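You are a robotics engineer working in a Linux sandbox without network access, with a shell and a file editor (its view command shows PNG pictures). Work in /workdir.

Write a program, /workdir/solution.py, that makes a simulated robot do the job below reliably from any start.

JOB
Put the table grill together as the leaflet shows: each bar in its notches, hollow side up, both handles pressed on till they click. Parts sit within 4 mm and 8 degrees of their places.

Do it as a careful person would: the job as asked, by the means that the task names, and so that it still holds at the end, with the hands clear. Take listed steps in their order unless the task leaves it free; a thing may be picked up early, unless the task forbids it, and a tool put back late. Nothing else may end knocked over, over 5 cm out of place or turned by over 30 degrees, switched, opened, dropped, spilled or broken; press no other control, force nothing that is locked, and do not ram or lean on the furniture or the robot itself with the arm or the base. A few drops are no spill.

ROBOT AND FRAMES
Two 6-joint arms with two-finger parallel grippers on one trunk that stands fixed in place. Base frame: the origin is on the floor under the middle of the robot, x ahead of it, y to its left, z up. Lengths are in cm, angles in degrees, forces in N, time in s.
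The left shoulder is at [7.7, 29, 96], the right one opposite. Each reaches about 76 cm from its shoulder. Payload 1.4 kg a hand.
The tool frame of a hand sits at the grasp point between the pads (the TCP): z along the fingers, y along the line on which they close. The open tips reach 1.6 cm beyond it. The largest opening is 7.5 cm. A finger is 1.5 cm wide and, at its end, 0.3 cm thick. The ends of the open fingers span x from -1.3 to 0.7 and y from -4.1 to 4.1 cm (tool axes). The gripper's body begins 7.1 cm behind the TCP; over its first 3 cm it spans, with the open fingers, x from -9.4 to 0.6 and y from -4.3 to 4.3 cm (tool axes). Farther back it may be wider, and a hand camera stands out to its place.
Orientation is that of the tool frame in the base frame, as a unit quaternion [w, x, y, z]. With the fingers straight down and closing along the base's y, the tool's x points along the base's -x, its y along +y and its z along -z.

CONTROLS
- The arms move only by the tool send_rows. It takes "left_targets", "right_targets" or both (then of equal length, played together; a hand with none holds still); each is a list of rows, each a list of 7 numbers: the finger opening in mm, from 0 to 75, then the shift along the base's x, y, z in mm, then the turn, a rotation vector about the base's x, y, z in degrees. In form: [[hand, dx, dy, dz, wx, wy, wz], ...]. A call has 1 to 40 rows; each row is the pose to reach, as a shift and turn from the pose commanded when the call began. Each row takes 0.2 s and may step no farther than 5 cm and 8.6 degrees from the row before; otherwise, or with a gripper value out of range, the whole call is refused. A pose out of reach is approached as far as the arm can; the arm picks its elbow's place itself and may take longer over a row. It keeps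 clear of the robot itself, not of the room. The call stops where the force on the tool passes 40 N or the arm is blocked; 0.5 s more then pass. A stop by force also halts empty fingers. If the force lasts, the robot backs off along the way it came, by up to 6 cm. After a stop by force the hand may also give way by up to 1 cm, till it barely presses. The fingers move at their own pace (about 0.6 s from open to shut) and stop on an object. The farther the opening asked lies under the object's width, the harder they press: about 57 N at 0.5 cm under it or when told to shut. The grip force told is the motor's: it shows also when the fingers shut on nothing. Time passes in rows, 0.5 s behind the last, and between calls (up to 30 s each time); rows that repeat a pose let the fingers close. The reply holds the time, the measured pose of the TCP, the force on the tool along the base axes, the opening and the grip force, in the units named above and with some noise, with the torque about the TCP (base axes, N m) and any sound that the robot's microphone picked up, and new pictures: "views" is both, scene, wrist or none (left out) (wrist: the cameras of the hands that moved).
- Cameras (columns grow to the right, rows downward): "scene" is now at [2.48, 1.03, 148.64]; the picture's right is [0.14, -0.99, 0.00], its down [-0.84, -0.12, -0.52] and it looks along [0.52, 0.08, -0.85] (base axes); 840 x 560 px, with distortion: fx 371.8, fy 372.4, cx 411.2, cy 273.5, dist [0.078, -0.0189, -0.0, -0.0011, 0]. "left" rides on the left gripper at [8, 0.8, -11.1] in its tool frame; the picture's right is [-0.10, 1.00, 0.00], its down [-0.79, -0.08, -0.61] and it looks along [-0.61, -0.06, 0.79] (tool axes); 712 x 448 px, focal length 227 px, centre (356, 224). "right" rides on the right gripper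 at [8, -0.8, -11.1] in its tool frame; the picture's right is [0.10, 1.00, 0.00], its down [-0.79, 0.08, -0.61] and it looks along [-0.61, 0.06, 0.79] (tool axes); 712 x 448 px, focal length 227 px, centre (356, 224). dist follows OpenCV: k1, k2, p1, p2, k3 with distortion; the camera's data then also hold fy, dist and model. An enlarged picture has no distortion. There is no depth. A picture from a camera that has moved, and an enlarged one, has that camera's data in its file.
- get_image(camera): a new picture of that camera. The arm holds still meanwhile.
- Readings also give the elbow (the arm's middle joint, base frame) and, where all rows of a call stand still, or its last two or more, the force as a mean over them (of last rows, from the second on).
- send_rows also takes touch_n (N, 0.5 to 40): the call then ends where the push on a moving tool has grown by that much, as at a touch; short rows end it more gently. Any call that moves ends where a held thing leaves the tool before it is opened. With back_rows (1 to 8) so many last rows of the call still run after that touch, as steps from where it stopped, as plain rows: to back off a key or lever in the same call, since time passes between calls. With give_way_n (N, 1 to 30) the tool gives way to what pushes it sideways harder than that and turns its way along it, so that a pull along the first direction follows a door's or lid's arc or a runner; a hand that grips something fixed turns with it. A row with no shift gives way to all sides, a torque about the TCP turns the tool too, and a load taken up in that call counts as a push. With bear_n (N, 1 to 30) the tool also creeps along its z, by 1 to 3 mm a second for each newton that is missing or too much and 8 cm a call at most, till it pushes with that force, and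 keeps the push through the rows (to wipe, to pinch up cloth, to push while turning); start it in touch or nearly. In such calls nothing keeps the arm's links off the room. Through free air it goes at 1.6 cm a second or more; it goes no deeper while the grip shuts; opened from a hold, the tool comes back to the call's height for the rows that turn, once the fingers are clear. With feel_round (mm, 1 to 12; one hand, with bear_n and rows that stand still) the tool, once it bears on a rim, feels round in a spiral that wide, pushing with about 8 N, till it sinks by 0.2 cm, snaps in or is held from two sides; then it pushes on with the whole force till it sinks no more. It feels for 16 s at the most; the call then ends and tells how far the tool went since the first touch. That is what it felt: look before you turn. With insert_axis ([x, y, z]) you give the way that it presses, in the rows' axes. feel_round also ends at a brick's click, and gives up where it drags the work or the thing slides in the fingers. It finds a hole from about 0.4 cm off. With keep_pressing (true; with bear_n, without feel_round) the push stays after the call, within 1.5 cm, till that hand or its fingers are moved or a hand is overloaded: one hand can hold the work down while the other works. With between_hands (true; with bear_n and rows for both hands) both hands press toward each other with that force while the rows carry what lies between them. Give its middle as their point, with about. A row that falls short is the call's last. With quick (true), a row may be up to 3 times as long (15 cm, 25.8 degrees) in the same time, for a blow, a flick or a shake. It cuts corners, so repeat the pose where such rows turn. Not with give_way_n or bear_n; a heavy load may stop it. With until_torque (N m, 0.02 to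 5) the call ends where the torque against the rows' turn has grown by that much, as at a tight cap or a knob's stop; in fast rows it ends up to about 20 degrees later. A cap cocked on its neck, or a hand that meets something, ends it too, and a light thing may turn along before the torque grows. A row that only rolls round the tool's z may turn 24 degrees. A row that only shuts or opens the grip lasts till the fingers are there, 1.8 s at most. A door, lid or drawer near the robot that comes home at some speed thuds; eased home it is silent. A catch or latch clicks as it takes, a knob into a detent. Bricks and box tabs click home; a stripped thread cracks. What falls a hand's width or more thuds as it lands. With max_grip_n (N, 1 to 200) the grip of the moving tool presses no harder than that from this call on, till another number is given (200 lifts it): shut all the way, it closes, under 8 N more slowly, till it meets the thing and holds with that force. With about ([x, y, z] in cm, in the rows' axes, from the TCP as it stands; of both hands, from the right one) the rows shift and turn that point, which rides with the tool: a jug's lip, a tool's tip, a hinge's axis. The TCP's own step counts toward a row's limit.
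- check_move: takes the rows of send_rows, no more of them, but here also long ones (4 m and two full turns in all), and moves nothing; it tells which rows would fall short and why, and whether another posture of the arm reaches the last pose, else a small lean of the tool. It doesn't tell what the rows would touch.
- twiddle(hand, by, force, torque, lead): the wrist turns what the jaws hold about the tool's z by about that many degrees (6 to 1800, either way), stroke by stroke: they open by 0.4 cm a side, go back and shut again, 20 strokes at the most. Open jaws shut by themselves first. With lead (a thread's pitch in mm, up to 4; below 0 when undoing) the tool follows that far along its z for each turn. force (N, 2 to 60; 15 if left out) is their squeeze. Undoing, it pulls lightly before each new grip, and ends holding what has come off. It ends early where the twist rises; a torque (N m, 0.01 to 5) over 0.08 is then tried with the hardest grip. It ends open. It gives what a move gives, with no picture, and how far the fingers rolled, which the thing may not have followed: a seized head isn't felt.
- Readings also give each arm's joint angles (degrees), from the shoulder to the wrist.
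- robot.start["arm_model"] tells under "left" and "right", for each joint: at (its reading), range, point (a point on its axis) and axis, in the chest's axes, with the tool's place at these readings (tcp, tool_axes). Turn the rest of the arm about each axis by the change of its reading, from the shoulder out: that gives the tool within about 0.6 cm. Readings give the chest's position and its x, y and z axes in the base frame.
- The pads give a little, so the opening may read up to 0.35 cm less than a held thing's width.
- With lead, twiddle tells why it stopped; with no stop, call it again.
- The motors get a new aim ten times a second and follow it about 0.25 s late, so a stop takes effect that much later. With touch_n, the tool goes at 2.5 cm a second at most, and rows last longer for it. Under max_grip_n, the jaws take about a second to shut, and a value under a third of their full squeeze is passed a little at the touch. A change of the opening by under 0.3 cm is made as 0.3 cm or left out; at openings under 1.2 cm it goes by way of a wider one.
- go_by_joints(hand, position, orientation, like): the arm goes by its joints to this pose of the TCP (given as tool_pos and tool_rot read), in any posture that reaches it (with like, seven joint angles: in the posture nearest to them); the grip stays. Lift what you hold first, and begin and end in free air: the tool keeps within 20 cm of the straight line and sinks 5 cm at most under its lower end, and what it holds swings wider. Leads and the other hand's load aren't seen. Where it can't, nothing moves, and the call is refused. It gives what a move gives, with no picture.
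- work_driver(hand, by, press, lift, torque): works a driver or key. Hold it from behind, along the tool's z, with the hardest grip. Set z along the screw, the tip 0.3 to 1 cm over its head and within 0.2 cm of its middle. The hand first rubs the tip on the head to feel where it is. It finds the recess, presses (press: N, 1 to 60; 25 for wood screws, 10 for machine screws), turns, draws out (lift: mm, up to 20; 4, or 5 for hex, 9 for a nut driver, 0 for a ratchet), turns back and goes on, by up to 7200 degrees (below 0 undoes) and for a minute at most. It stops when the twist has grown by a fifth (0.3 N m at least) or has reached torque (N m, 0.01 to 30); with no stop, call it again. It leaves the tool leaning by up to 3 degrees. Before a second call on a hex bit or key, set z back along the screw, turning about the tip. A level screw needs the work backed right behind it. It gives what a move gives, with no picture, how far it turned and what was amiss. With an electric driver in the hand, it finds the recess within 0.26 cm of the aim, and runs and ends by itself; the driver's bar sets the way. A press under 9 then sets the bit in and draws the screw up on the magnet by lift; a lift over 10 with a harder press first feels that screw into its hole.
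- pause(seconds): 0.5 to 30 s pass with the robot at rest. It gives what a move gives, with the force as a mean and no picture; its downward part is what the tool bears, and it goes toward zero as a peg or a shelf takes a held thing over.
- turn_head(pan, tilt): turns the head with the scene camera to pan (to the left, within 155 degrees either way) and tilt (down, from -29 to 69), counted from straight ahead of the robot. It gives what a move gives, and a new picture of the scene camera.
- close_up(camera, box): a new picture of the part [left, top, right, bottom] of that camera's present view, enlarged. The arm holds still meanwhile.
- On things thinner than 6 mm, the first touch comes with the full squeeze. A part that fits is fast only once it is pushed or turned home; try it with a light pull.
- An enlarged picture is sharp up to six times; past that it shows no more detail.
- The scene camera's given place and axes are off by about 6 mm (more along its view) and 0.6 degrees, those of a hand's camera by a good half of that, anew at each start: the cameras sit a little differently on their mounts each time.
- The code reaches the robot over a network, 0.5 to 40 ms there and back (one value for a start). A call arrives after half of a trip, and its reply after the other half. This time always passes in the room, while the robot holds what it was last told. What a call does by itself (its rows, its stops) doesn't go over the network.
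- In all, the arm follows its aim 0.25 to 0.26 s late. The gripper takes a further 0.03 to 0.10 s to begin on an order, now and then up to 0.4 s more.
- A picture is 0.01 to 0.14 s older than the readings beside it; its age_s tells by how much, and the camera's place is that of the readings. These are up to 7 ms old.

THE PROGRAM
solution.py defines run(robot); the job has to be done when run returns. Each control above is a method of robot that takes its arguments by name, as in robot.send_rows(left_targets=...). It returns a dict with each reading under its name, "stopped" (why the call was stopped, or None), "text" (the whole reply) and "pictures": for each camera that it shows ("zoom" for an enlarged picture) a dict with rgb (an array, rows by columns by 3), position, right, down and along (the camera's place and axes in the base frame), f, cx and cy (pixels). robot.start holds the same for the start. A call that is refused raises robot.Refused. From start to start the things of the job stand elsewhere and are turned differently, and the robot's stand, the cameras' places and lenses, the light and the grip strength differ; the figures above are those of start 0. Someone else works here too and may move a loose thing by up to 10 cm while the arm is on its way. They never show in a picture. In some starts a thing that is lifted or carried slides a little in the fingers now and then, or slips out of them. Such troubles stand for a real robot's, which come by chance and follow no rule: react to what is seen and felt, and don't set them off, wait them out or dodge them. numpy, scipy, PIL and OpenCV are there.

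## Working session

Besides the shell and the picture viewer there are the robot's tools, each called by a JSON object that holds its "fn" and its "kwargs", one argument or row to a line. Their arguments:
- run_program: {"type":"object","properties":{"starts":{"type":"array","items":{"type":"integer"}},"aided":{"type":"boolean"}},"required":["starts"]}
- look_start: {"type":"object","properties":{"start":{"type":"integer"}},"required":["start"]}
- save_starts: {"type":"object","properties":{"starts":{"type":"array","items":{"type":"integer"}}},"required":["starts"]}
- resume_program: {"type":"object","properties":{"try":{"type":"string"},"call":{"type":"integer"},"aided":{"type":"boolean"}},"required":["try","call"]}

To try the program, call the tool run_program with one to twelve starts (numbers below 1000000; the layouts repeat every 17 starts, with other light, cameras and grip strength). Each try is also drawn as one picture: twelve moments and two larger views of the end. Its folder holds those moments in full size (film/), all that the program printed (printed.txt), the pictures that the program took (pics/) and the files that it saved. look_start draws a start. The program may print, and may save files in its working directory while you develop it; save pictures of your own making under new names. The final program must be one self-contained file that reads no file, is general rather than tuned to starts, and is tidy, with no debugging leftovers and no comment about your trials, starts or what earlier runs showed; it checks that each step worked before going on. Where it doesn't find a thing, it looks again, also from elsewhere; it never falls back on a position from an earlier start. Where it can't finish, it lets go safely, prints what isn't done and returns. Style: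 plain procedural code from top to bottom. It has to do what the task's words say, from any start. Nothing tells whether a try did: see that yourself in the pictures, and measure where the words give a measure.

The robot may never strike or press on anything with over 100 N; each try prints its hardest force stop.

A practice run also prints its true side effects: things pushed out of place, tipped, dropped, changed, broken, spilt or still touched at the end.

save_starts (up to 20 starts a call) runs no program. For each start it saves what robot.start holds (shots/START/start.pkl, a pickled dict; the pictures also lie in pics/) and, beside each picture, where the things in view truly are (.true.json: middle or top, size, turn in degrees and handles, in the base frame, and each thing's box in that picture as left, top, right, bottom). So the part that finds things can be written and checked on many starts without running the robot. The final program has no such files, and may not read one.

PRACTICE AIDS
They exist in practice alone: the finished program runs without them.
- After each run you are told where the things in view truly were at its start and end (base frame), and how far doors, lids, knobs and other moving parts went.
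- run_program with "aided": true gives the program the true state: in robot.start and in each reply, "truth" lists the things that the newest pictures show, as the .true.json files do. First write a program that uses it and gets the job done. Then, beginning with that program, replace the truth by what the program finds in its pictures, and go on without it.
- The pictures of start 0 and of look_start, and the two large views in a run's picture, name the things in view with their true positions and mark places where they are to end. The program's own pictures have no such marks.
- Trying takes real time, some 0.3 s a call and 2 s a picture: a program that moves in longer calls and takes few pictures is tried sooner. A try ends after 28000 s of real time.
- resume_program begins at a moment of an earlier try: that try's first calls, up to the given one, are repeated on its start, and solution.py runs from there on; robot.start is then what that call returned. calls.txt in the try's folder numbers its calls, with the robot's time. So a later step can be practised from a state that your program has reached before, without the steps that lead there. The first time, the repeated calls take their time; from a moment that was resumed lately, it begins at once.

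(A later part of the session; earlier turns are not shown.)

{"fn": "run_program", "kwargs": {
  "starts": [3,8,11,16],
  "aided": true
}}

```text
start 3: the program ran to its end; ended at 508 s after 280 calls; force stops 0; side effects: none; picture: runs/019_start3/film.png
truly, at the start (base frame, cm): table grill middle [60.0, -5.0, 79.2], turned -90.0 degrees; ash pan middle [66.7, 25.1, 75.1], turned -91.0 degrees; coal grate middle [69.5, -39.3, 75.1], turned -124.0 degrees; grease cup middle [43.7, -15.5, 75.8], turned -47.0 degrees; grease gutter middle [37.7, -8.2, 74.8], turned -92.0 degrees; grill bar middle [48.4, 14.7, 75.0], turned -91.0 degrees; grill bar middle [46.0, 21.6, 75.0], turned -79.0 degrees; grill bar middle [48.2, 33.4, 75.0], turned -122.0 degrees; grill bar middle [44.3, -24.2, 75.0], turned -87.0 degrees; grill bar middle [44.2, -29.5, 75.0], turned -86.0 degrees; grill bar middle [45.8, -37.5, 75.0], turned -102.0 degrees; wooden handle middle [44.3, 8.2, 75.5], turned -150.0 degrees; wooden handle middle [43.6, -2.6, 75.5], turned 82.0 degrees; long mixer tube middle [45.0, -52.0, 77.7], turned -90.0 degrees
truly, at the end (base frame, cm): table grill middle [60.0, -5.0, 79.2], turned -90.0 degrees; ash pan middle [66.7, 25.1, 75.1], turned -91.0 degrees; coal grate middle [69.5, -39.3, 75.1], turned -124.0 degrees; grease cup middle [52.1, -5.1, 78.8], turned -102.0 degrees; grease gutter middle [53.2, -5.1, 82.0], turned -90.0 degrees; grill bar middle [48.4, 14.7, 75.0], turned -91.0 degrees; grill bar middle [46.0, 21.6, 75.0], turned -79.0 degrees; grill bar middle [48.2, 33.4, 75.0], turned -122.0 degrees; grill bar middle [44.3, -24.2, 75.0], turned -87.0 degrees; grill bar middle [62.3, -10.4, 84.1], turned -90.0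 degrees; grill bar middle [62.4, -14.0, 84.1], turned -90.0 degrees; wooden handle middle [44.3, 8.2, 75.5], turned -150.0 degrees; wooden handle middle [62.5, -19.3, 83.7], turned 83.0 degrees; short mixer tube middle [43.0, -60.0, 76.5], turned -90.0 degrees; long mixer tube middle [45.0, -52.0, 77.7], turned -90.0 degrees; brass jet middle [43.0, -68.0, 75.1], turned -90.0 degrees
the bar slipped out of the fingers
the right arm fell short

start 8: the program ran to its end; ended at 709 s after 380 calls; force stops 0; side effects: none; picture: runs/019_start8/film.png
truly, at the start (base frame, cm): table grill middle [55.2, 10.4, 79.2], turned -89.0 degrees; ash pan middle [59.6, 41.7, 75.1], turned -94.0 degrees; coal grate middle [62.7, -24.3, 75.1], turned -71.0 degrees; grease cup middle [37.7, -30.8, 75.8], turned -174.0 degrees; grease gutter middle [36.6, 5.1, 74.8], turned -75.0 degrees; grill bar middle [41.5, 29.5, 75.0], turned -90.0 degrees; grill bar middle [41.5, 34.5, 75.0], turned -90.0 degrees; grill bar middle [36.2, 47.3, 75.0], turned 1.0 degrees; grill bar middle [40.1, -9.6, 75.0], turned -89.0 degrees; grill bar middle [40.9, -15.8, 75.0], turned -90.0 degrees; grill bar middle [41.5, -19.5, 75.0], turned -90.0 degrees; wooden handle middle [36.8, 20.4, 75.5], turned -168.0 degrees; wooden handle middle [42.7, 41.2, 75.5], turned -139.0 degrees; short mixer tube middle [38.0, -45.0, 76.5], turned -90.0 degrees; long mixer tube middle [40.0, -37.0, 77.7], turned -90.0 degrees; brass jet middle [38.0, -53.0, 75.1], turned -90.0 degrees
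truly, at the end (base frame, cm): table grill middle [55.2, 10.4, 79.2], turned -89.0 degrees; ash pan middle [59.6, 41.7, 75.1], turned -94.0 degrees; coal grate middle [62.7, -24.3, 75.1], turned -71.0 degrees; grease cup middle [47.4, 10.1, 78.8], turned -39.0 degrees; grease gutter middle [43.1, -5.1, 74.8], turned 0.0 degrees; grill bar middle [41.5, 29.5, 75.0], turned -90.0 degrees; grill bar middle [41.5, 34.5, 75.0], turned -90.0 degrees; grill bar middle [36.2, 47.3, 75.0], turned 1.0 degrees; grill bar middle [40.1, -9.6, 75.0], turned -89.0 degrees; grill bar middle [40.9, -16.1, 75.0], turned -87.0 degrees; grill bar middle [41.5, -19.5, 75.0], turned -90.0 degrees; wooden handle middle [36.8, 20.4, 75.5], turned -168.0 degrees; wooden handle middle [42.7, 41.2, 75.5], turned -139.0 degrees; brass jet middle [38.0, -59.0, 75.1], turned -90.0 degrees; brass jet middle [38.0, -65.0, 75.1], turned -90.0 degrees; brass jet middle [38.0, -53.0, 75.1], turned -90.0 degrees
the fingers missed the gutter
the gutter does not sit as it should
the gutter does not sit as it should
the gutter does not sit as it should
the gutter does not sit as it should
the gutter does not sit as it should
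not done: the gutter of step 4 is not in its place
not done: the bar of step 5 is not in its place
not done: the bar of step 6 is not in its place
not done: the handle of step 11 is not in its place

start 11: the program ran to its end; ended at 654 s after 333 calls; force stops 0; side effects: none; picture: runs/019_start11/film.png
truly, at the start (base frame, cm): table grill middle [60.1, 5.0, 79.2], turned -90.0 degrees; ash pan middle [64.2, 33.3, 75.1], turned -89.0 degrees; coal grate middle [67.7, -25.1, 75.1], turned 86.0 degrees; grease cup middle [46.1, 9.6, 75.8], turned 180.0 degrees; grease gutter middle [40.2, 7.2, 74.8], turned -91.0 degrees; grill bar middle [46.7, 25.0, 75.0], turned -87.0 degrees; grill bar middle [46.4, 30.7, 75.0], turned -91.0 degrees; grill bar middle [46.5, 34.5, 75.0], turned -90.0 degrees; grill bar middle [45.5, -14.8, 75.0], turned -89.0 degrees; grill bar middle [46.3, -22.0, 75.0], turned -84.0 degrees; grill bar middle [45.2, -30.7, 75.0], turned 67.0 degrees; wooden handle middle [51.6, 46.5, 75.5], turned -8.0 degrees; wooden handle middle [38.8, 44.4, 75.5], turned 106.0 degrees; long mixer tube middle [45.0, -42.0, 77.7], turned -90.0 degrees
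truly, at the end (base frame, cm): table grill middle [60.1, 5.0, 79.2], turned -90.0 degrees; ash pan middle [64.2, 33.3, 75.1], turned -89.0 degrees; coal grate middle [67.7, -25.1, 75.1], turned 86.0 degrees; grease cup middle [52.2, 5.1, 78.8], turned -109.0 degrees; grease gutter middle [53.2, 5.0, 82.0], turned -90.0 degrees; grill bar middle [46.7, 25.0, 75.0], turned -87.0 degrees; grill bar middle [46.4, 30.7, 75.0], turned -91.0 degrees; grill bar middle [46.5, 34.5, 75.0], turned -90.0 degrees; grill bar middle [62.5, -0.4, 84.1], turned -90.0 degrees; grill bar middle [62.3, -4.0, 84.1], turned -90.0 degrees; grill bar middle [47.5, -34.2, 75.0], turned -75.0 degrees; wooden handle middle [51.6, 46.5, 75.5], turned -8.0 degrees; wooden handle middle [62.5, -9.3, 83.7], turned 25.0 degrees; brass jet middle [43.0, -58.0, 75.1], turned -90.0 degrees; short mixer tube middle [43.0, -50.0, 76.5], turned -90.0 degrees; brass jet middle [43.0, -64.0, 75.1], turned -90.0 degrees
the right arm stopped in row 20 (right hand): the arm was blocked; the commanded pose is now the measured one

start 16: the program ran to its end; ended at 588 s after 304 calls; force stops 0; side effects: none; picture: runs/019_start16/film.png
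truly, at the start (base frame, cm): table grill middle [54.9, 9.3, 79.2], turned -89.0 degrees; ash pan middle [60.6, 43.4, 75.1], turned -97.0 degrees; coal grate middle [66.0, -24.9, 75.1], turned 34.0 degrees; grease cup middle [40.0, 16.4, 75.8], turned -66.0 degrees; grease gutter middle [31.5, 8.0, 74.8], turned -91.0 degrees; grill bar middle [44.4, 29.1, 75.0], turned -90.0 degrees; grill bar middle [39.3, 33.1, 75.0], turned -89.0 degrees; grill bar middle [42.2, 45.5, 75.0], turned -27.0 degrees; grill bar middle [41.5, -9.5, 75.0], turned -90.0 degrees; grill bar middle [39.9, -16.3, 75.0], turned -98.0 degrees; grill bar middle [40.4, -28.1, 75.0], turned 86.0 degrees; wooden handle middle [32.8, 39.8, 75.5], turned 178.0 degrees; wooden handle middle [39.3, -3.1, 75.5], turned 93.0 degrees; long mixer tube middle [40.0, -37.0, 77.7], turned -90.0 degrees; short mixer tube middle [38.0, -45.0, 76.5], turned -90.0 degrees; long mixer tube middle [47.0, -42.0, 77.7], turned -90.0 degrees
truly, at the end (base frame, cm): table grill middle [54.9, 9.3, 79.2], turned -89.0 degrees; ash pan middle [60.6, 43.4, 75.1], turned -97.0 degrees; coal grate middle [66.0, -24.9, 75.1], turned 34.0 degrees; grease cup middle [47.0, 9.3, 78.8], turned 3.0 degrees; grease gutter middle [48.0, 9.2, 82.0], turned -89.0 degrees; grill bar middle [44.4, 29.1, 75.0], turned -90.0 degrees; grill bar middle [39.3, 33.1, 75.0], turned -89.0 degrees; grill bar middle [42.2, 45.5, 75.0], turned -27.0 degrees; grill bar middle [41.5, -9.4, 75.0], turned -90.0 degrees; grill bar middle [57.5, 4.0, 84.1], turned -89.0 degrees; grill bar middle [57.3, 0.4, 84.1], turned 91.0 degrees; wooden handle middle [32.8, 39.8, 75.5], turned 178.0 degrees; wooden handle middle [57.6, -4.9, 83.7],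 turned 64.0 degrees; brass jet middle [38.0, -59.0, 75.1], turned -90.0 degrees; brass jet middle [38.0, -53.0, 75.1], turned -90.0 degrees; brass jet middle [38.0, -65.0, 75.1], turned -90.0 degrees
```

```bash
cd /workdir; ls; ls tries 2>/dev/null | tail -20; cat dev/lg.sh; dev/lg.sh 019_8 3 '===|PLAN|INSPECT|PRINT|SITS|LOAD|fingers|##' | cut -c1-260 | head -70
```

```text
__pycache__
dev
mk.sh
pics
runs
shots
solution.py
src
src_old1
src_old2
src_old3
start0
#!/bin/bash
# lg.sh run_start slotregex [pattern]
d=$(ls -d /workdir/runs/*${1%_*}_start${1#*_}); awk -v s="=== slot ($2) " '/=== slot/{on=($0~s)} on' $d/log.txt | cut -c11- | grep -E "${3:-===|PLAN|LOAD|PRINT|##|fingers|SITS|PUSH|ACCESS|FACE|LETGO}" | sed -E 's/ +/ /g; s/\[ /[/g' | cut -c1-150
=== slot 3 gutter call 59
 INSPECT 60 gutter [36.65 3.83 73.81] roll -0 -> 1 ([36.6, 5.1, 74.8], 0) 6:231 1:206 71:170 -109:148 -173:133 -180:122
PLAN gutter 0.4 left (34.9 6.0 75.8 y-74 t15 l-1) (47.4 11.6 83.2 y-89 t15 l0) 
 fingers 0 0.22 50.2
 LOAD 74 est [-21.33 -4.89 2.73] est-true [0.01 -0.02 -0.37] yaw 15/15 tilt 1/1 slid 0.1 1
 fingers 6 5.99 0.0
PRINT dropped on purpose gutter 74.9791053291012
=== slot 3 gutter call 84
 INSPECT 85 gutter [41.16 -17.84 75.19] roll -0 -> -103 ([41.0, 6.6, 75.2], 90) -103:65 80:-11 167:-13 -180:-43 12:-49 88:-59
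PLAN gutter 3.5 right (34.6 -16.5 77.5 y0 t0 l-13) (33.6 -30.1 75.6 y-30 t15 l62) stopover
 fingers 0 0.0 38.5
 fingers 3.0 3.0 0.1
PRINT the fingers missed the gutter
=== slot 3 gutter call 102
 INSPECT 103 gutter [41.93 5.82 75.08] roll -90 -> -90 ([41.0, 6.6, 75.2], 90) -90:130 20:123 90:91 -89:77 90:65 157:22
PLAN gutter 1.6 left (37.1 10.9 75.9 y-53 t14 l0) (36.0 -5.3 75.6 y0 t15 l-62) stopover
 fingers 0 1.53 50.3
 LOAD 116 est [-18.85 -3.48 5.86] est-true [-0.04 -0.06 -0.24] yaw 35/35 tilt 89/89 slid 0.3 1
 fingers 3.0 3.02 0.1
=== slot 3 gutter call 129
 INSPECT 130 gutter [42.58 -5.24 73.96] roll -0 -> -1 ([42.6, -4.0, 74.8], 180) -1:160 -1:155 -93:130 179:95 171:85 -92:17
PLAN gutter 0.5 left (40.0 -6.3 76.0 y-1 t14 l-1) (47.4 11.6 83.2 y-89 t15 l0) 
 fingers 0 0.0 35.4
 LOAD 142 est [-15.53 -14.28 3.13] est-true [-0.23 0.4 2.33] yaw -1/-1 tilt 2/180 slid 0.2 1
 LOAD 145 est [-10.76 -0.55 11.79] est-true [4.55 14.13 10.99] yaw -5/-1 tilt 17/180 slid 2.1 17
 LOAD 151 est [-9.72 0.57 8.36] est-true [5.59 15.25 7.56] yaw -1/-1 tilt 3/180 slid 1.3 4
 fingers 1.5 1.5 0.1
 SITS False 161 gutter est [-9.86 0.62 7.98] est-true [5.45 15.3 7.18] yaw -4/-1 tilt 0/180 0.52 0.58
PRINT the gutter does not sit as it should
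=== slot 3 gutter call 168
 INSPECT 169 gutter [42.86 -5.71 73.95] roll -0 -> -1 ([42.6, -4.5, 74.8], 180) -1:137 175:96 -94:85 -179:71 -7:64 -93:15
PLAN gutter 0.5 left (40.3 -6.8 76.0 y-1 t15 l-1) (47.6 11.6 83.2 y-89 t15 l0) 
 fingers 0 0.0 38.3
 LOAD 181 est [-15.77 -15.06 2.25] tilt 3 slid 0.6 1
 LOAD 184 est [-10.48 -0.96 10.39] tilt 13 slid 1.6 13
 LOAD 188 est [-9.68 0.64 7.53] tilt 3 slid 1.2 4
 fingers 1.5 1.5 0.0
 SITS False 199 gutter est [-9.7 0.33 7.2 ] tilt 0 0.47 0.54
PRINT the gutter does not sit as it should
=== slot 3 gutter call 206
 INSPECT 207 gutter [42.38 -6.42 73.9 ] roll -0 -> -0 None -93:134 -0:115 176:55 179:51 -92:32 -7:22
PLAN gutter 0.6 left (39.8 -7.5 76.0 y-1 t14 l0) (47.2 11.6 83.2 y-89 t15 l0) 
 fingers 0 0.0 38.4
 LOAD 219 est [-15.22 -15.86 2.04] est-true [0.11 -0.08 1.24] yaw -1/-1 tilt 11/180 slid 1.3 11
 LOAD 222 est [-11.07 -0.07 9.73] est-true [4.26 15.7 8.93] yaw -0/-1 tilt 0/180 slid 0.0 0
 LOAD 226 est [-9.51 0.55 8.88] est-true [5.82 16.32 8.08] yaw -0/-1 tilt 5/180 slid 0.8 5
 fingers 1.5 1.5 0.1
 SITS False 237 gutter est [-10.14 -1.26 7.98] est-true [5.18 14.52 7.18] yaw -4/-1 tilt 0/180 0.46 0.48
PRINT the gutter does not sit as it should
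=== slot 3 gutter call 244
 INSPECT 245 gutter [42.61 -6.85 73.94] roll -0 -> -1 ([42.6, -5.6, 74.8], 180) -1:136 -2:135 -94:112 178:86 175:85 -93:4
PLAN gutter 0.9 left (40.0 -7.9 76.0 y0 t14 l-1) (47.4 11.5 83.2 y-89 t15 l0) 
 fingers 0 0.0 37.8
 LOAD 259 est [-15.13 -16.55 1.49] tilt 12 slid 1.2 11
 LOAD 262 est [-10.23 -1.25 10.2 ] tilt 8 slid 1.6 8
 LOAD 268 est [-9.1 0.24 9.19] tilt 2 slid 0.4 1
 fingers 1.5 1.5 0.0
 SITS False 277 gutter est [-9.22 0.91 5.8 ] tilt 14 0.42 0.56
PRINT the gutter does not sit as it should
=== slot 3 gutter call 284
 INSPECT 285 gutter [42.89 -7.46 73.93] roll 0 -> -0 None -0:143 -8:115 -96:102 81:55 180:48 174:44
PLAN gutter 3.5 right (40.3 -6.3 75.9 y0 t5 l0) (36.3 0.2 76.0 y100 t5 l0) stopover
 fingers 0 0.0 38.2
 LOAD 296 est [-15.38 -14.33 6.3 ] est-true [-0.05 1.95 5.5 ] yaw -0/-1 tilt 1/180 slid 0.0 0
 fingers 1.5 1.5 0.1
=== slot 3 gutter call 310
 INSPECT 311 gutter [42.59 -7.35 73.93] roll -0 -> -0 ([42.6, -6.1, 74.8], 180) -0:147 -95:127 -3:114 -179:92 175:83 -94:21
PLAN gutter 4.0 right (40.0 -6.2 76.0 y0 t14 l0) (39.3 0.2 76.0 y100 t15 l0) stopover
 fingers 0 0.0 37.9
 LOAD 323 est [-15.42 -15.87 -0.14] tilt 2 slid 2.7 2
```

```bash
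cd /workdir; cat src/p1.py src/p2.py
```

```text
"""Assembles the table grill: ash pan, coal grate, grease cup, gutter, six bars, two handles.

The head camera finds the parts. The hand cameras match edge models of them to
guide each grasp and each placing. Lengths are in cm, angles in degrees, and a
pose is a 4 x 4 matrix in the base frame.
"""
import functools
import itertools
import operator

import cv2
import numpy as np
from numpy.linalg import inv, norm
from scipy.spatial import ConvexHull
from scipy.spatial.transform import Rotation

TABLE = 74.0
RANDOM = np.random.default_rng(0)
first, second = operator.itemgetter(0), operator.itemgetter(1)


class Trouble(Exception):
    """A step did not go as planned."""


# ---------------------------------------------------------------- poses

def pose(place=(0, 0, 0), turn=(0, 0, 0)):
    matrix = np.eye(4)
    matrix[:3, :3] = Rotation.from_rotvec(np.radians(turn)).as_matrix()
    matrix[:3, 3] = place
    return matrix


def flat(x, y, z, yaw=0.0):
    return pose((x, y, z), (0, 0, yaw))


def yaw_of(matrix):
    return np.degrees(np.arctan2(matrix[1, 0], matrix[0, 0]))


def moved(matrix, step):
    """The pose shifted by step[:3] and turned about its own origin by step[3:]."""
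    result = pose(turn=step[3:] if len(step) > 3 else (0, 0, 0)) @ matrix
    result[:3, 3] = matrix[:3, 3] + step[:3]
    return result


def step_between(start, end):
    turn = Rotation.from_matrix(end[:3, :3] @ start[:3, :3].T).as_rotvec()
    return np.r_[end[:3, 3] - start[:3, 3], np.degrees(turn)]


def apply(matrix, points):
    return points @ matrix[:3, :3].T + matrix[:3, 3]


# ---------------------------------------------------------------- shapes, as lists of convex solids

def box(xs, ys, zs):
    return np.array(list(itertools.product(xs, ys, zs)), float)


def prism(xs, outline):
    return np.array([(x, y, z) for x in xs for y, z in outline], float)


def rod(x, y, profile, sides=24):
    angles = np.arange(sides) * 2 * np.pi / sides
    return np.array([(x + r * np.cos(a), y + r * np.sin(a), z) for r, z in profile for a in angles])


def ring(x, y, radii, zs, sides=24, arc=(0, 360)):
    """Pieces of a round wall; each overlaps the next, so that the outside counts as smooth."""
    angles = np.radians(arc[0] + np.arange(sides + 2) * (arc[1] - arc[0]) / sides)
    return [np.array([(x + r * np.cos(a), y + r * np.sin(a), z)
                      for r, count in zip(radii, (2, 3)) for z in zs for a in angles[i:i + count]])
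            for i in range(sides)]


def tray(half_x, half_y, height, wall, corner):
    x, y = half_x - corner, half_y - corner
    solids = [box((-x, x), (-half_y, half_y), (0, .2)), box((-half_x, half_x), (-y, y), (0, .2))]
    for k in (1, -1):
        solids += [box((k * (half_x - wall), k * half_x), (-y, y), (0, height)),
                   box((-x, x), (k * (half_y - wall), k * half_y), (0, height))]
    for i, (cx, cy) in enumerate([(x, y), (-x, y), (-x, -y), (x, -y)]):
        solids += ring(cx, cy, (corner - wall, corner), (0, height), 4, (90 * i, 90 * i + 90))
    return solids


NOTCHES = (np.arange(6) - 2.5) * 3.6
RIM = 10.5


def grill_shape():
    """The origin is on the table under the middle of the body; the cup holder points to -x."""
    solids = [box((-7.9, 7.9), (-11.2, 11.2), (3.5, 3.9)), box((-12.8, -7.9), (-2.6, 2.6), (2.6, 3.0)),
              box((-7.95, -7.8), (3.4, 9.03), (4.5, 5.9))] + ring(-10.3, 0, (2.2, 2.38), (3.0, 3.7))
    for k in (1, -1):
        wall = (k * 7.52, k * 7.9)
        solids += [box((-7.9, 7.9), (k * 10.82, k * 11.2), (3.5, RIM)),
                   box(wall, (-11.2, 11.2), (3.5, 9.42)),
                   box((-7.52, 7.52), (k * 9.0, k * 10.82), (3.9, 6.3)),
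                   box((k * 6.05, k * 7.4), (-4.9, 4.9), (3.9, 4.7)),
                   box((-1.7, 1.7), (k * 11.2, k * 16), (7.0, 7.4)),
                   rod(0, k * 14.33, [(.4, 7.4), (.4, 9.2), (.25, 9.4)], 16),
                   box((-11.1, -7.9), (k * 9.02, k * 11.1), (6.8, 7.12)),
                   box((-11.1, -10.83), (k * 9.02, k * 11.1), (6.8, 7.94)),
                   box((-11.1, -7.9), (k * 10.78, k * 11.1), (6.8, 7.94))]
        solids += [prism(wall, [(y, 9.42), (y + 1.08, RIM), (y + 2.52, RIM), (y + 3.6, 9.42)])
                   for y in NOTCHES[:-1]]
        for j in (1, -1):
            solids += [prism(wall, [(j * 9, 9.42), (j * 10.08, RIM), (j * 11.2, RIM), (j * 11.2, 9.42)]),
                       rod(j * 6.2, k * 9.5, [(.8, 0), (.8, .4)], 16),
                       box((j * 5.6, j * 6.8), (k * 8.9, k * 10.1), (.4, 3.5))]
    return solids


def grate_shape():
    return ([box((k * 6.1, k * 7.1), (-10.4, 10.4), (0, .33)) for k in (1, -1)]
            + [box((-6.1, 6.1), (y - .4, y + .4), (0, .33)) for y in range(-10, 11, 2)]
            + [box((-.41, .41), (-2.38, 2.38), (.33, 2.3))])


def bar_shape():
    solids = []
    for k in (1, -1):
        solids += [prism((-9.5, 9.5), [(k * .82, 2.12), (k * 1.025, 2.12), (k * 1.025, 1.31), (k * .82, 1.45)]),
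                   prism((-9.5, 9.5), [(k * 1.025, 1.31), (k * .82, 1.45), (0, .7), (0, .34)])]
        solids += [prism((j * 6.95, j * 7.26), [(0, 0), (k * 1.025, 0), (k * 1.025, 1.31), (0, .34)]) for j in (1, -1)]
    return solids


def finger_shapes(opening):
    """Both fingers in the tool frame."""
    tip = [(x, y, z) for x, z in ((.62, 1.42), (-.67, 1.59), (-1.15, .6)) for y in (0, .2)]
    middle = box((.62, -3.07), (0, .84), (-1.7,))
    root = box((.62, -5.6), (0, 2.48), (-5.4,))
    return [(solid + (0, opening / 2 + .06, 0)) * (1, k, 1)
            for k in (1, -1) for solid in (np.vstack([tip, middle]), np.vstack([middle, root]))]


def depth(shape, points):
    """How far each point lies outside the shape; negative inside."""
    planes = shape['planes']
    return np.maximum.reduceat(points @ planes[:, :3].T + planes[:, 3], shape['starts'], 1).min(1)


def make_shape(solids, spacing=.5):
    """Bounding planes of the solids, and short pieces of those edges that show from outside."""
    planes, starts, rows = [], [], []
    for corners in solids:
        hull = ConvexHull(corners)
        faces = hull.equations
        starts.append(len(planes))
        planes += list(faces[np.unique(faces.round(4), axis=0, return_index=True)[1]])
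        for face, (triangle, neighbours) in enumerate(zip(hull.simplices, hull.neighbors)):
            for k, other in enumerate(neighbours):
                if other > face and faces[face, :3] @ faces[other, :3] < .9999:
                    a, b = corners[np.delete(triangle, k)]
                    count = max(1, round(norm(b - a) / spacing))
                    rows += [np.r_[a + (b - a) * (i + .5) / count, (b - a) / count, faces[face, :3], faces[other, :3]]
                             for i in range(count)]
    rows = np.array(sorted(rows, key=lambda row: -row[6:9] @ row[9:]))
    rows = rows[np.unique(rows[:, :3].round(2), axis=0, return_index=True)[1]]
    shape = {'solids': solids, 'corners': np.vstack(solids), 'planes': np.array(planes), 'starts': np.array(starts)}
    points, along, normal, normal2 = np.split(rows, 4, axis=1)
    across = np.cross(along, normal) / norm(along, axis=1)[:, None]
    filled = sum(depth(shape, points + .03 * (np.cos(a) * normal + np.sin(a) * across)) < 1e-6
                 for a in (np.arange(24) + .5) * np.pi / 12)
    smooth = (normal * normal2).sum(1) > .9
    keep = np.where(smooth, filled <= 12, (abs(filled - 12) > 1) & (filled < 24))
    shape.update(points=points[keep], along=along[keep], normal=normal[keep], normal2=normal2[keep],
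                 smooth=smooth[keep], radius=norm(points, axis=1).max(),
                 middle=np.array([0, 0, points[:, 2].min() + points[:, 2].max()]) / 2)
    return shape


# A handle has its origin at its middle and its bore towards -z; all others at their underside.
SHAPES = {
    'grill': make_shape(grill_shape()),
    'pan': make_shape(tray(5.75, 8.7, 1.8, .14, .65) + [box((-.27, .27), (-2.5, 2.5), (.2, 2.15))]),
    'grate': make_shape(grate_shape()),
    'cup': make_shape(ring(0, 0, (1.8, 1.97), (.5, 3.5)) + [rod(0, 0, [(1.83, 0), (1.97, .5), (1.97, .52)])], .3),
    'gutter': make_shape(tray(10.5, 1.2, 1.6, .11, .3), .4),
    'bar': make_shape(bar_shape(), .4),
    'handle': make_shape([rod(0, 0, [(1.4, -2.3), (1.4, -.2)]), rod(0, 0, [(.5, -2.35), (.5, -2.2)], 12),
                          rod(0, 0, [(1.4, -.2), (1.49, 1.3), (1.3, 2.02), (.01, 2.3)])], .25),
}
COUNTS = {'grill': 1, 'pan': 1, 'grate': 1, 'cup': 1, 'gutter': 1, 'bar': 6, 'handle': 2}
WEIGHTS = {'pan': 2.1, 'grate': 5.0, 'cup': .4, 'gutter': .5, 'bar': 1.2, 'handle': .2}  # in N
ROUND, LONG, FLAT = ('cup', 'handle'), ('gutter', 'bar'), ('pan', 'grate')

# How a part can lie on the table, as its roll about x; the usual lie comes first.
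ROLLS = {'grill': (0,), 'pan': (0,), 'grate': (0,), 'cup': (0, 90, -90, 180), 'gutter': (0, 90, -90, 180),
         'bar': (0, 90, -90, 180), 'handle': (88.5, -88.5, 0)}


def ends_of(kind):
    """The shape of a long part with only the edges at its two ends."""
    shape = SHAPES[kind]
    keep = abs(shape['points']).max(1) > shape['points'].max() - .15
    return {**shape, **{key: shape[key][keep] for key in ('points', 'along', 'normal', 'normal2', 'smooth')}}


@functools.lru_cache
def rolled(kind, roll):
    """The pose of a rolled part with its middle over the origin and its lowest point at that level."""
    turn, shape = pose(turn=(roll, 0, 0)), SHAPES[kind]
    return moved(turn, (0, -apply(turn, shape['middle'])[1], -apply(turn, shape['corners'])[:, 2].min()))


def resting(kind, x, y, yaw, roll=None):
    """The pose of a part that lies on the table."""
    return flat(x, y, TABLE, yaw) @ rolled(kind, ROLLS[kind][0] if roll is None else roll)


# ---------------------------------------------------------------- matching edge models to pictures

def make_view(picture):
    """The camera's data, the log picture and maps of edge strength for eight directions."""
    camera = pose(picture['position'])
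    axes = np.column_stack([picture['right'], picture['down'], picture['along']])
    camera[:3, :3] = Rotation.from_matrix(axes).as_matrix()
    image = cv2.GaussianBlur(np.log(np.float32(picture['rgb']) + 20), (0, 0), .8)
    noise = 3 * np.median(norm(image[::3, 1:] - image[::3, :-1], axis=2))
    return {'pose': camera, 'image': image, 'noise': noise, 'f': picture['f'],
            'centre': np.array([picture['cx'], picture['cy']]) - .5,
            'size': np.array(image.shape[1::-1]), 'edges': {}}


def edge_maps(view, blur):
    if not view['edges']:
        dx, dy = (cv2.Sobel(view['image'], -1, k, 1 - k) / 8 for k in (1, 0))
        xx, yy, xy = (dx * dx).sum(2), (dy * dy).sum(2), (dx * dy).sum(2)
        angle = np.arctan2(2 * xy, xx - yy)
        strength = (xx + yy) / (xx + yy + view['noise'] ** 2 + .03 ** 2)
        view['edges'][0] = [strength * np.exp(4 * np.cos(angle - np.float32(k * np.pi / 4)) - 4)
                            for k in range(8)]
    if blur not in view['edges']:
        view['edges'][blur] = np.sqrt([cv2.GaussianBlur(m, (0, 0), blur) for m in view['edges'][0]])
    return view['edges'][blur]


def project(view, points):
    local = apply(inv(view['pose']), points)
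    return view['centre'] + view['f'] * local[..., :2] / np.maximum(local[..., 2:], .5)


def hidden(shape, place, eye, points):
    """Which points the shape at this place hides from the eye."""
    eye, points = apply(inv(place), eye), apply(inv(place), points)
    rays = points - eye
    nearest = np.clip(-(rays @ eye) / (rays * rays).sum(1), 0, 1)
    near = norm(eye + nearest[:, None] * rays, axis=1) < shape['radius']
    planes = shape['planes']
    slope = rays[near] @ planes[:, :3].T
    with np.errstate(all='ignore'):
        crossing = -(planes[:, :3] @ eye + planes[:, 3] + .03) / slope
    enter = np.maximum.reduceat(np.where(slope < 0, crossing, -np.inf), shape['starts'], 1)
    leave = np.minimum.reduceat(np.where(slope > 0, crossing, np.inf), shape['starts'], 1)
    near[near] = (np.maximum(enter, 0) < np.minimum(leave, 1)).any(1)
    return near


def visible_edges(view, bodies, screens=(), outline_only=False):
    """Points, three pixels apart, and directions of the edges seen on bodies, given as (shape, pose)."""
    eye, found = view['pose'][:3, 3], []
    for shape, place in bodies:
        sight = apply(inv(place), eye) - shape['points']
        outline = ((sight * shape['normal']).sum(1) > 0) != ((sight * shape['normal2']).sum(1) > 0)
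        keep = outline if outline_only else outline | ~shape['smooth']
        found.append(np.hstack([apply(place, shape['points'][keep]), shape['along'][keep] @ place[:3, :3].T]))
    edges = np.vstack(found)
    edges = edges[(edges[:, :3] - eye) @ view['pose'][:3, 2] > 2]
    ends = np.r_[0, np.cumsum(norm(project(view, edges[:, :3] + edges[:, 3:] / 2)
                                   - project(view, edges[:, :3] - edges[:, 3:] / 2), axis=1))]
    piece, part = np.divmod(np.interp(np.arange(0, ends[-1], 3), ends, np.arange(len(ends))), 1)
    edges = edges[piece.astype(int)]
    edges[:, :3] += (part[:, None] - .5) * edges[:, 3:]
    pixels = project(view, edges[:, :3])
    edges = edges[((pixels > 3) & (pixels < view['size'] - 4)).all(1)]
    for shape, place in [*screens, *bodies]:
        edges = edges[~hidden(shape, place, eye, edges[:, :3])]
    return edges


def linearise(view, edges, frame):
    """Pixels and normals of edges given in a frame, and how the pixels follow a step of that frame."""
    points = apply(frame, edges[:, :3])
    pixels = project(view, points)
    tangent = project(view, points + .01 * edges[:, 3:] @ frame[:3, :3].T) - pixels
    normal = tangent[:, ::-1] * (1, -1) / (norm(tangent, axis=1)[:, None] + 1e-9)
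    shift = np.stack([project(view, points + .01 * axis) - pixels for axis in np.eye(3)], 2) / .01
    spin = np.radians(np.cross((points - frame[:3, 3])[:, None], shift))
    return pixels, normal, np.concatenate([shift, spin], 2)


def edge_peaks(view, pixels, normal, reach):
    """Offsets and weights of the picture's edges along each normal."""
    offsets = np.arange(-reach - 1, reach + 1.01, .5)
    line = pixels[:, None] + offsets[:, None] * normal[:, None]
    profile = 0
    for side in (-1.5, 0, 1.5):
        at = np.float32(line + side * normal[:, None, ::-1] * (1, -1))
        profile += cv2.remap(view['image'], at, None, cv2.INTER_CUBIC, borderMode=cv2.BORDER_REPLICATE) / 3
    slope = norm(profile[:, 2:] - profile[:, :-2], axis=2)
    before, middle, after = slope[:, :-2], slope[:, 1:-1], slope[:, 2:]
    peak = (middle > before) & (middle >= after) & (middle > view['noise'])
    offsets = offsets[2:-2] + .25 * (before - after) / np.minimum(before - 2 * middle + after, -1e-9)
    return np.where(peak, offsets, 0), np.where(peak, middle ** 2 / (middle ** 2 + .01), 0)


def search(view, edges, frame, spread):
    """A rough match by a narrowing random search; spread holds the likely error of each coordinate."""
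    edges = edges[RANDOM.permutation(len(edges))[:250]]
    pixels, normal, slopes = linearise(view, edges, frame)
    direction = np.round(np.arctan2(normal[:, 1], normal[:, 0]) * 8 / np.pi).astype(int) % 8
    slopes = np.float32(slopes * spread).transpose(1, 2, 0)
    scale = np.sqrt((slopes ** 2).mean((0, 2)))
    tries = RANDOM.normal(size=(2500, 6)).astype(np.float32)
    for blur in (6, 6, 3, 3, 1.5, 1.5):
        u, v = (np.clip(pixels[:, k] + tries @ slopes[k] + .5, 0, view['size'][k] - 1).astype(int) for k in (0, 1))
        score = edge_maps(view, blur)[direction, v, u].mean(1) - .002 * (tries ** 2).sum(1)
        best = tries[np.argsort(-score)[:60]]
        jitter = RANDOM.normal(size=(900, 6)) * np.minimum(.7 * blur / (scale + 1e-9), .5)
        tries = np.float32(np.vstack([best, np.repeat(best, 15, 0) + jitter]))
    return moved(frame, best[0] * spread)


def refine(view, edges, frame, prior, spread, widths):
    """Gauss-Newton match with soft choice among edges; gives the frame and the share that matched."""
    for width in widths:
        pixels, normal, slopes = linearise(view, edges, frame)
        slopes = (slopes * normal[:, :, None]).sum(1) * spread
        offsets, strengths = edge_peaks(view, pixels, normal, int(3 * width + 1))
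        start, step = step_between(prior, frame) / spread, np.zeros(6)
        for _ in range(4):
            weights = strengths * np.exp(-.5 * ((offsets - (slopes @ step)[:, None]) / width) ** 2)
            total = weights.sum(1)
            wanted = (weights * offsets).sum(1) / (total + 1e-9)
            weighted = slopes.T * total / (total + .15)
            step = np.linalg.solve(weighted @ slopes + 2 * np.eye(6), weighted @ wanted - 2 * start)
        frame = moved(frame, step * spread)
    return frame, np.mean(total / (total + .15))


def fit(view, bodies, frame, spread, screens=(), rough=True, outline_only=False):
    """Moves the bodies as one, with the frame, to where the picture shows them.

    Gives the frame's new pose and the share of the edges that matched."""
    spread, prior, score = np.array(spread, float) + 1e-4, frame, 0.0
    for stage in range(0 if rough else 1, 3):
        change = frame @ inv(prior)
        edges = visible_edges(view, [(shape, change @ place) for shape, place in bodies], screens, outline_only)
        if len(edges) < 20:
            return prior, 0.0
        edges = np.hstack([apply(inv(frame), edges[:, :3]), edges[:, 3:] @ frame[:3, :3]])
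        if stage == 0:
            frame = search(view, edges, frame, spread)
        else:
            frame, score = refine(view, edges, frame, prior, spread, (2.5, 1.8) if stage == 1 else (1.2, .9, .8))
    return frame, score


def fit_part(view, kind, place, spread, screens=()):
    return fit(view, [(SHAPES[kind], place)], place, spread, screens)


def match(view, shape, place, screens):
    """The share of a shape's edges that the picture shows right at this place."""
    return fit(view, [(shape, place)], place, np.zeros(6), screens, rough=False)[1]


def evidence(view, kind, place, screens):
    """How much of the picture's detail speaks for the part at this place; a long one's ends count for half."""
    shapes = [SHAPES[kind]]
    if kind in LONG and len(visible_edges(view, [(ends_of(kind), place)], screens)) >= 20:
        shapes.append(ends_of(kind))
    share = np.mean([match(view, shape, place, screens) for shape in shapes])
    return (share - .5) * len(visible_edges(view, [(shapes[0], place)], screens))
```

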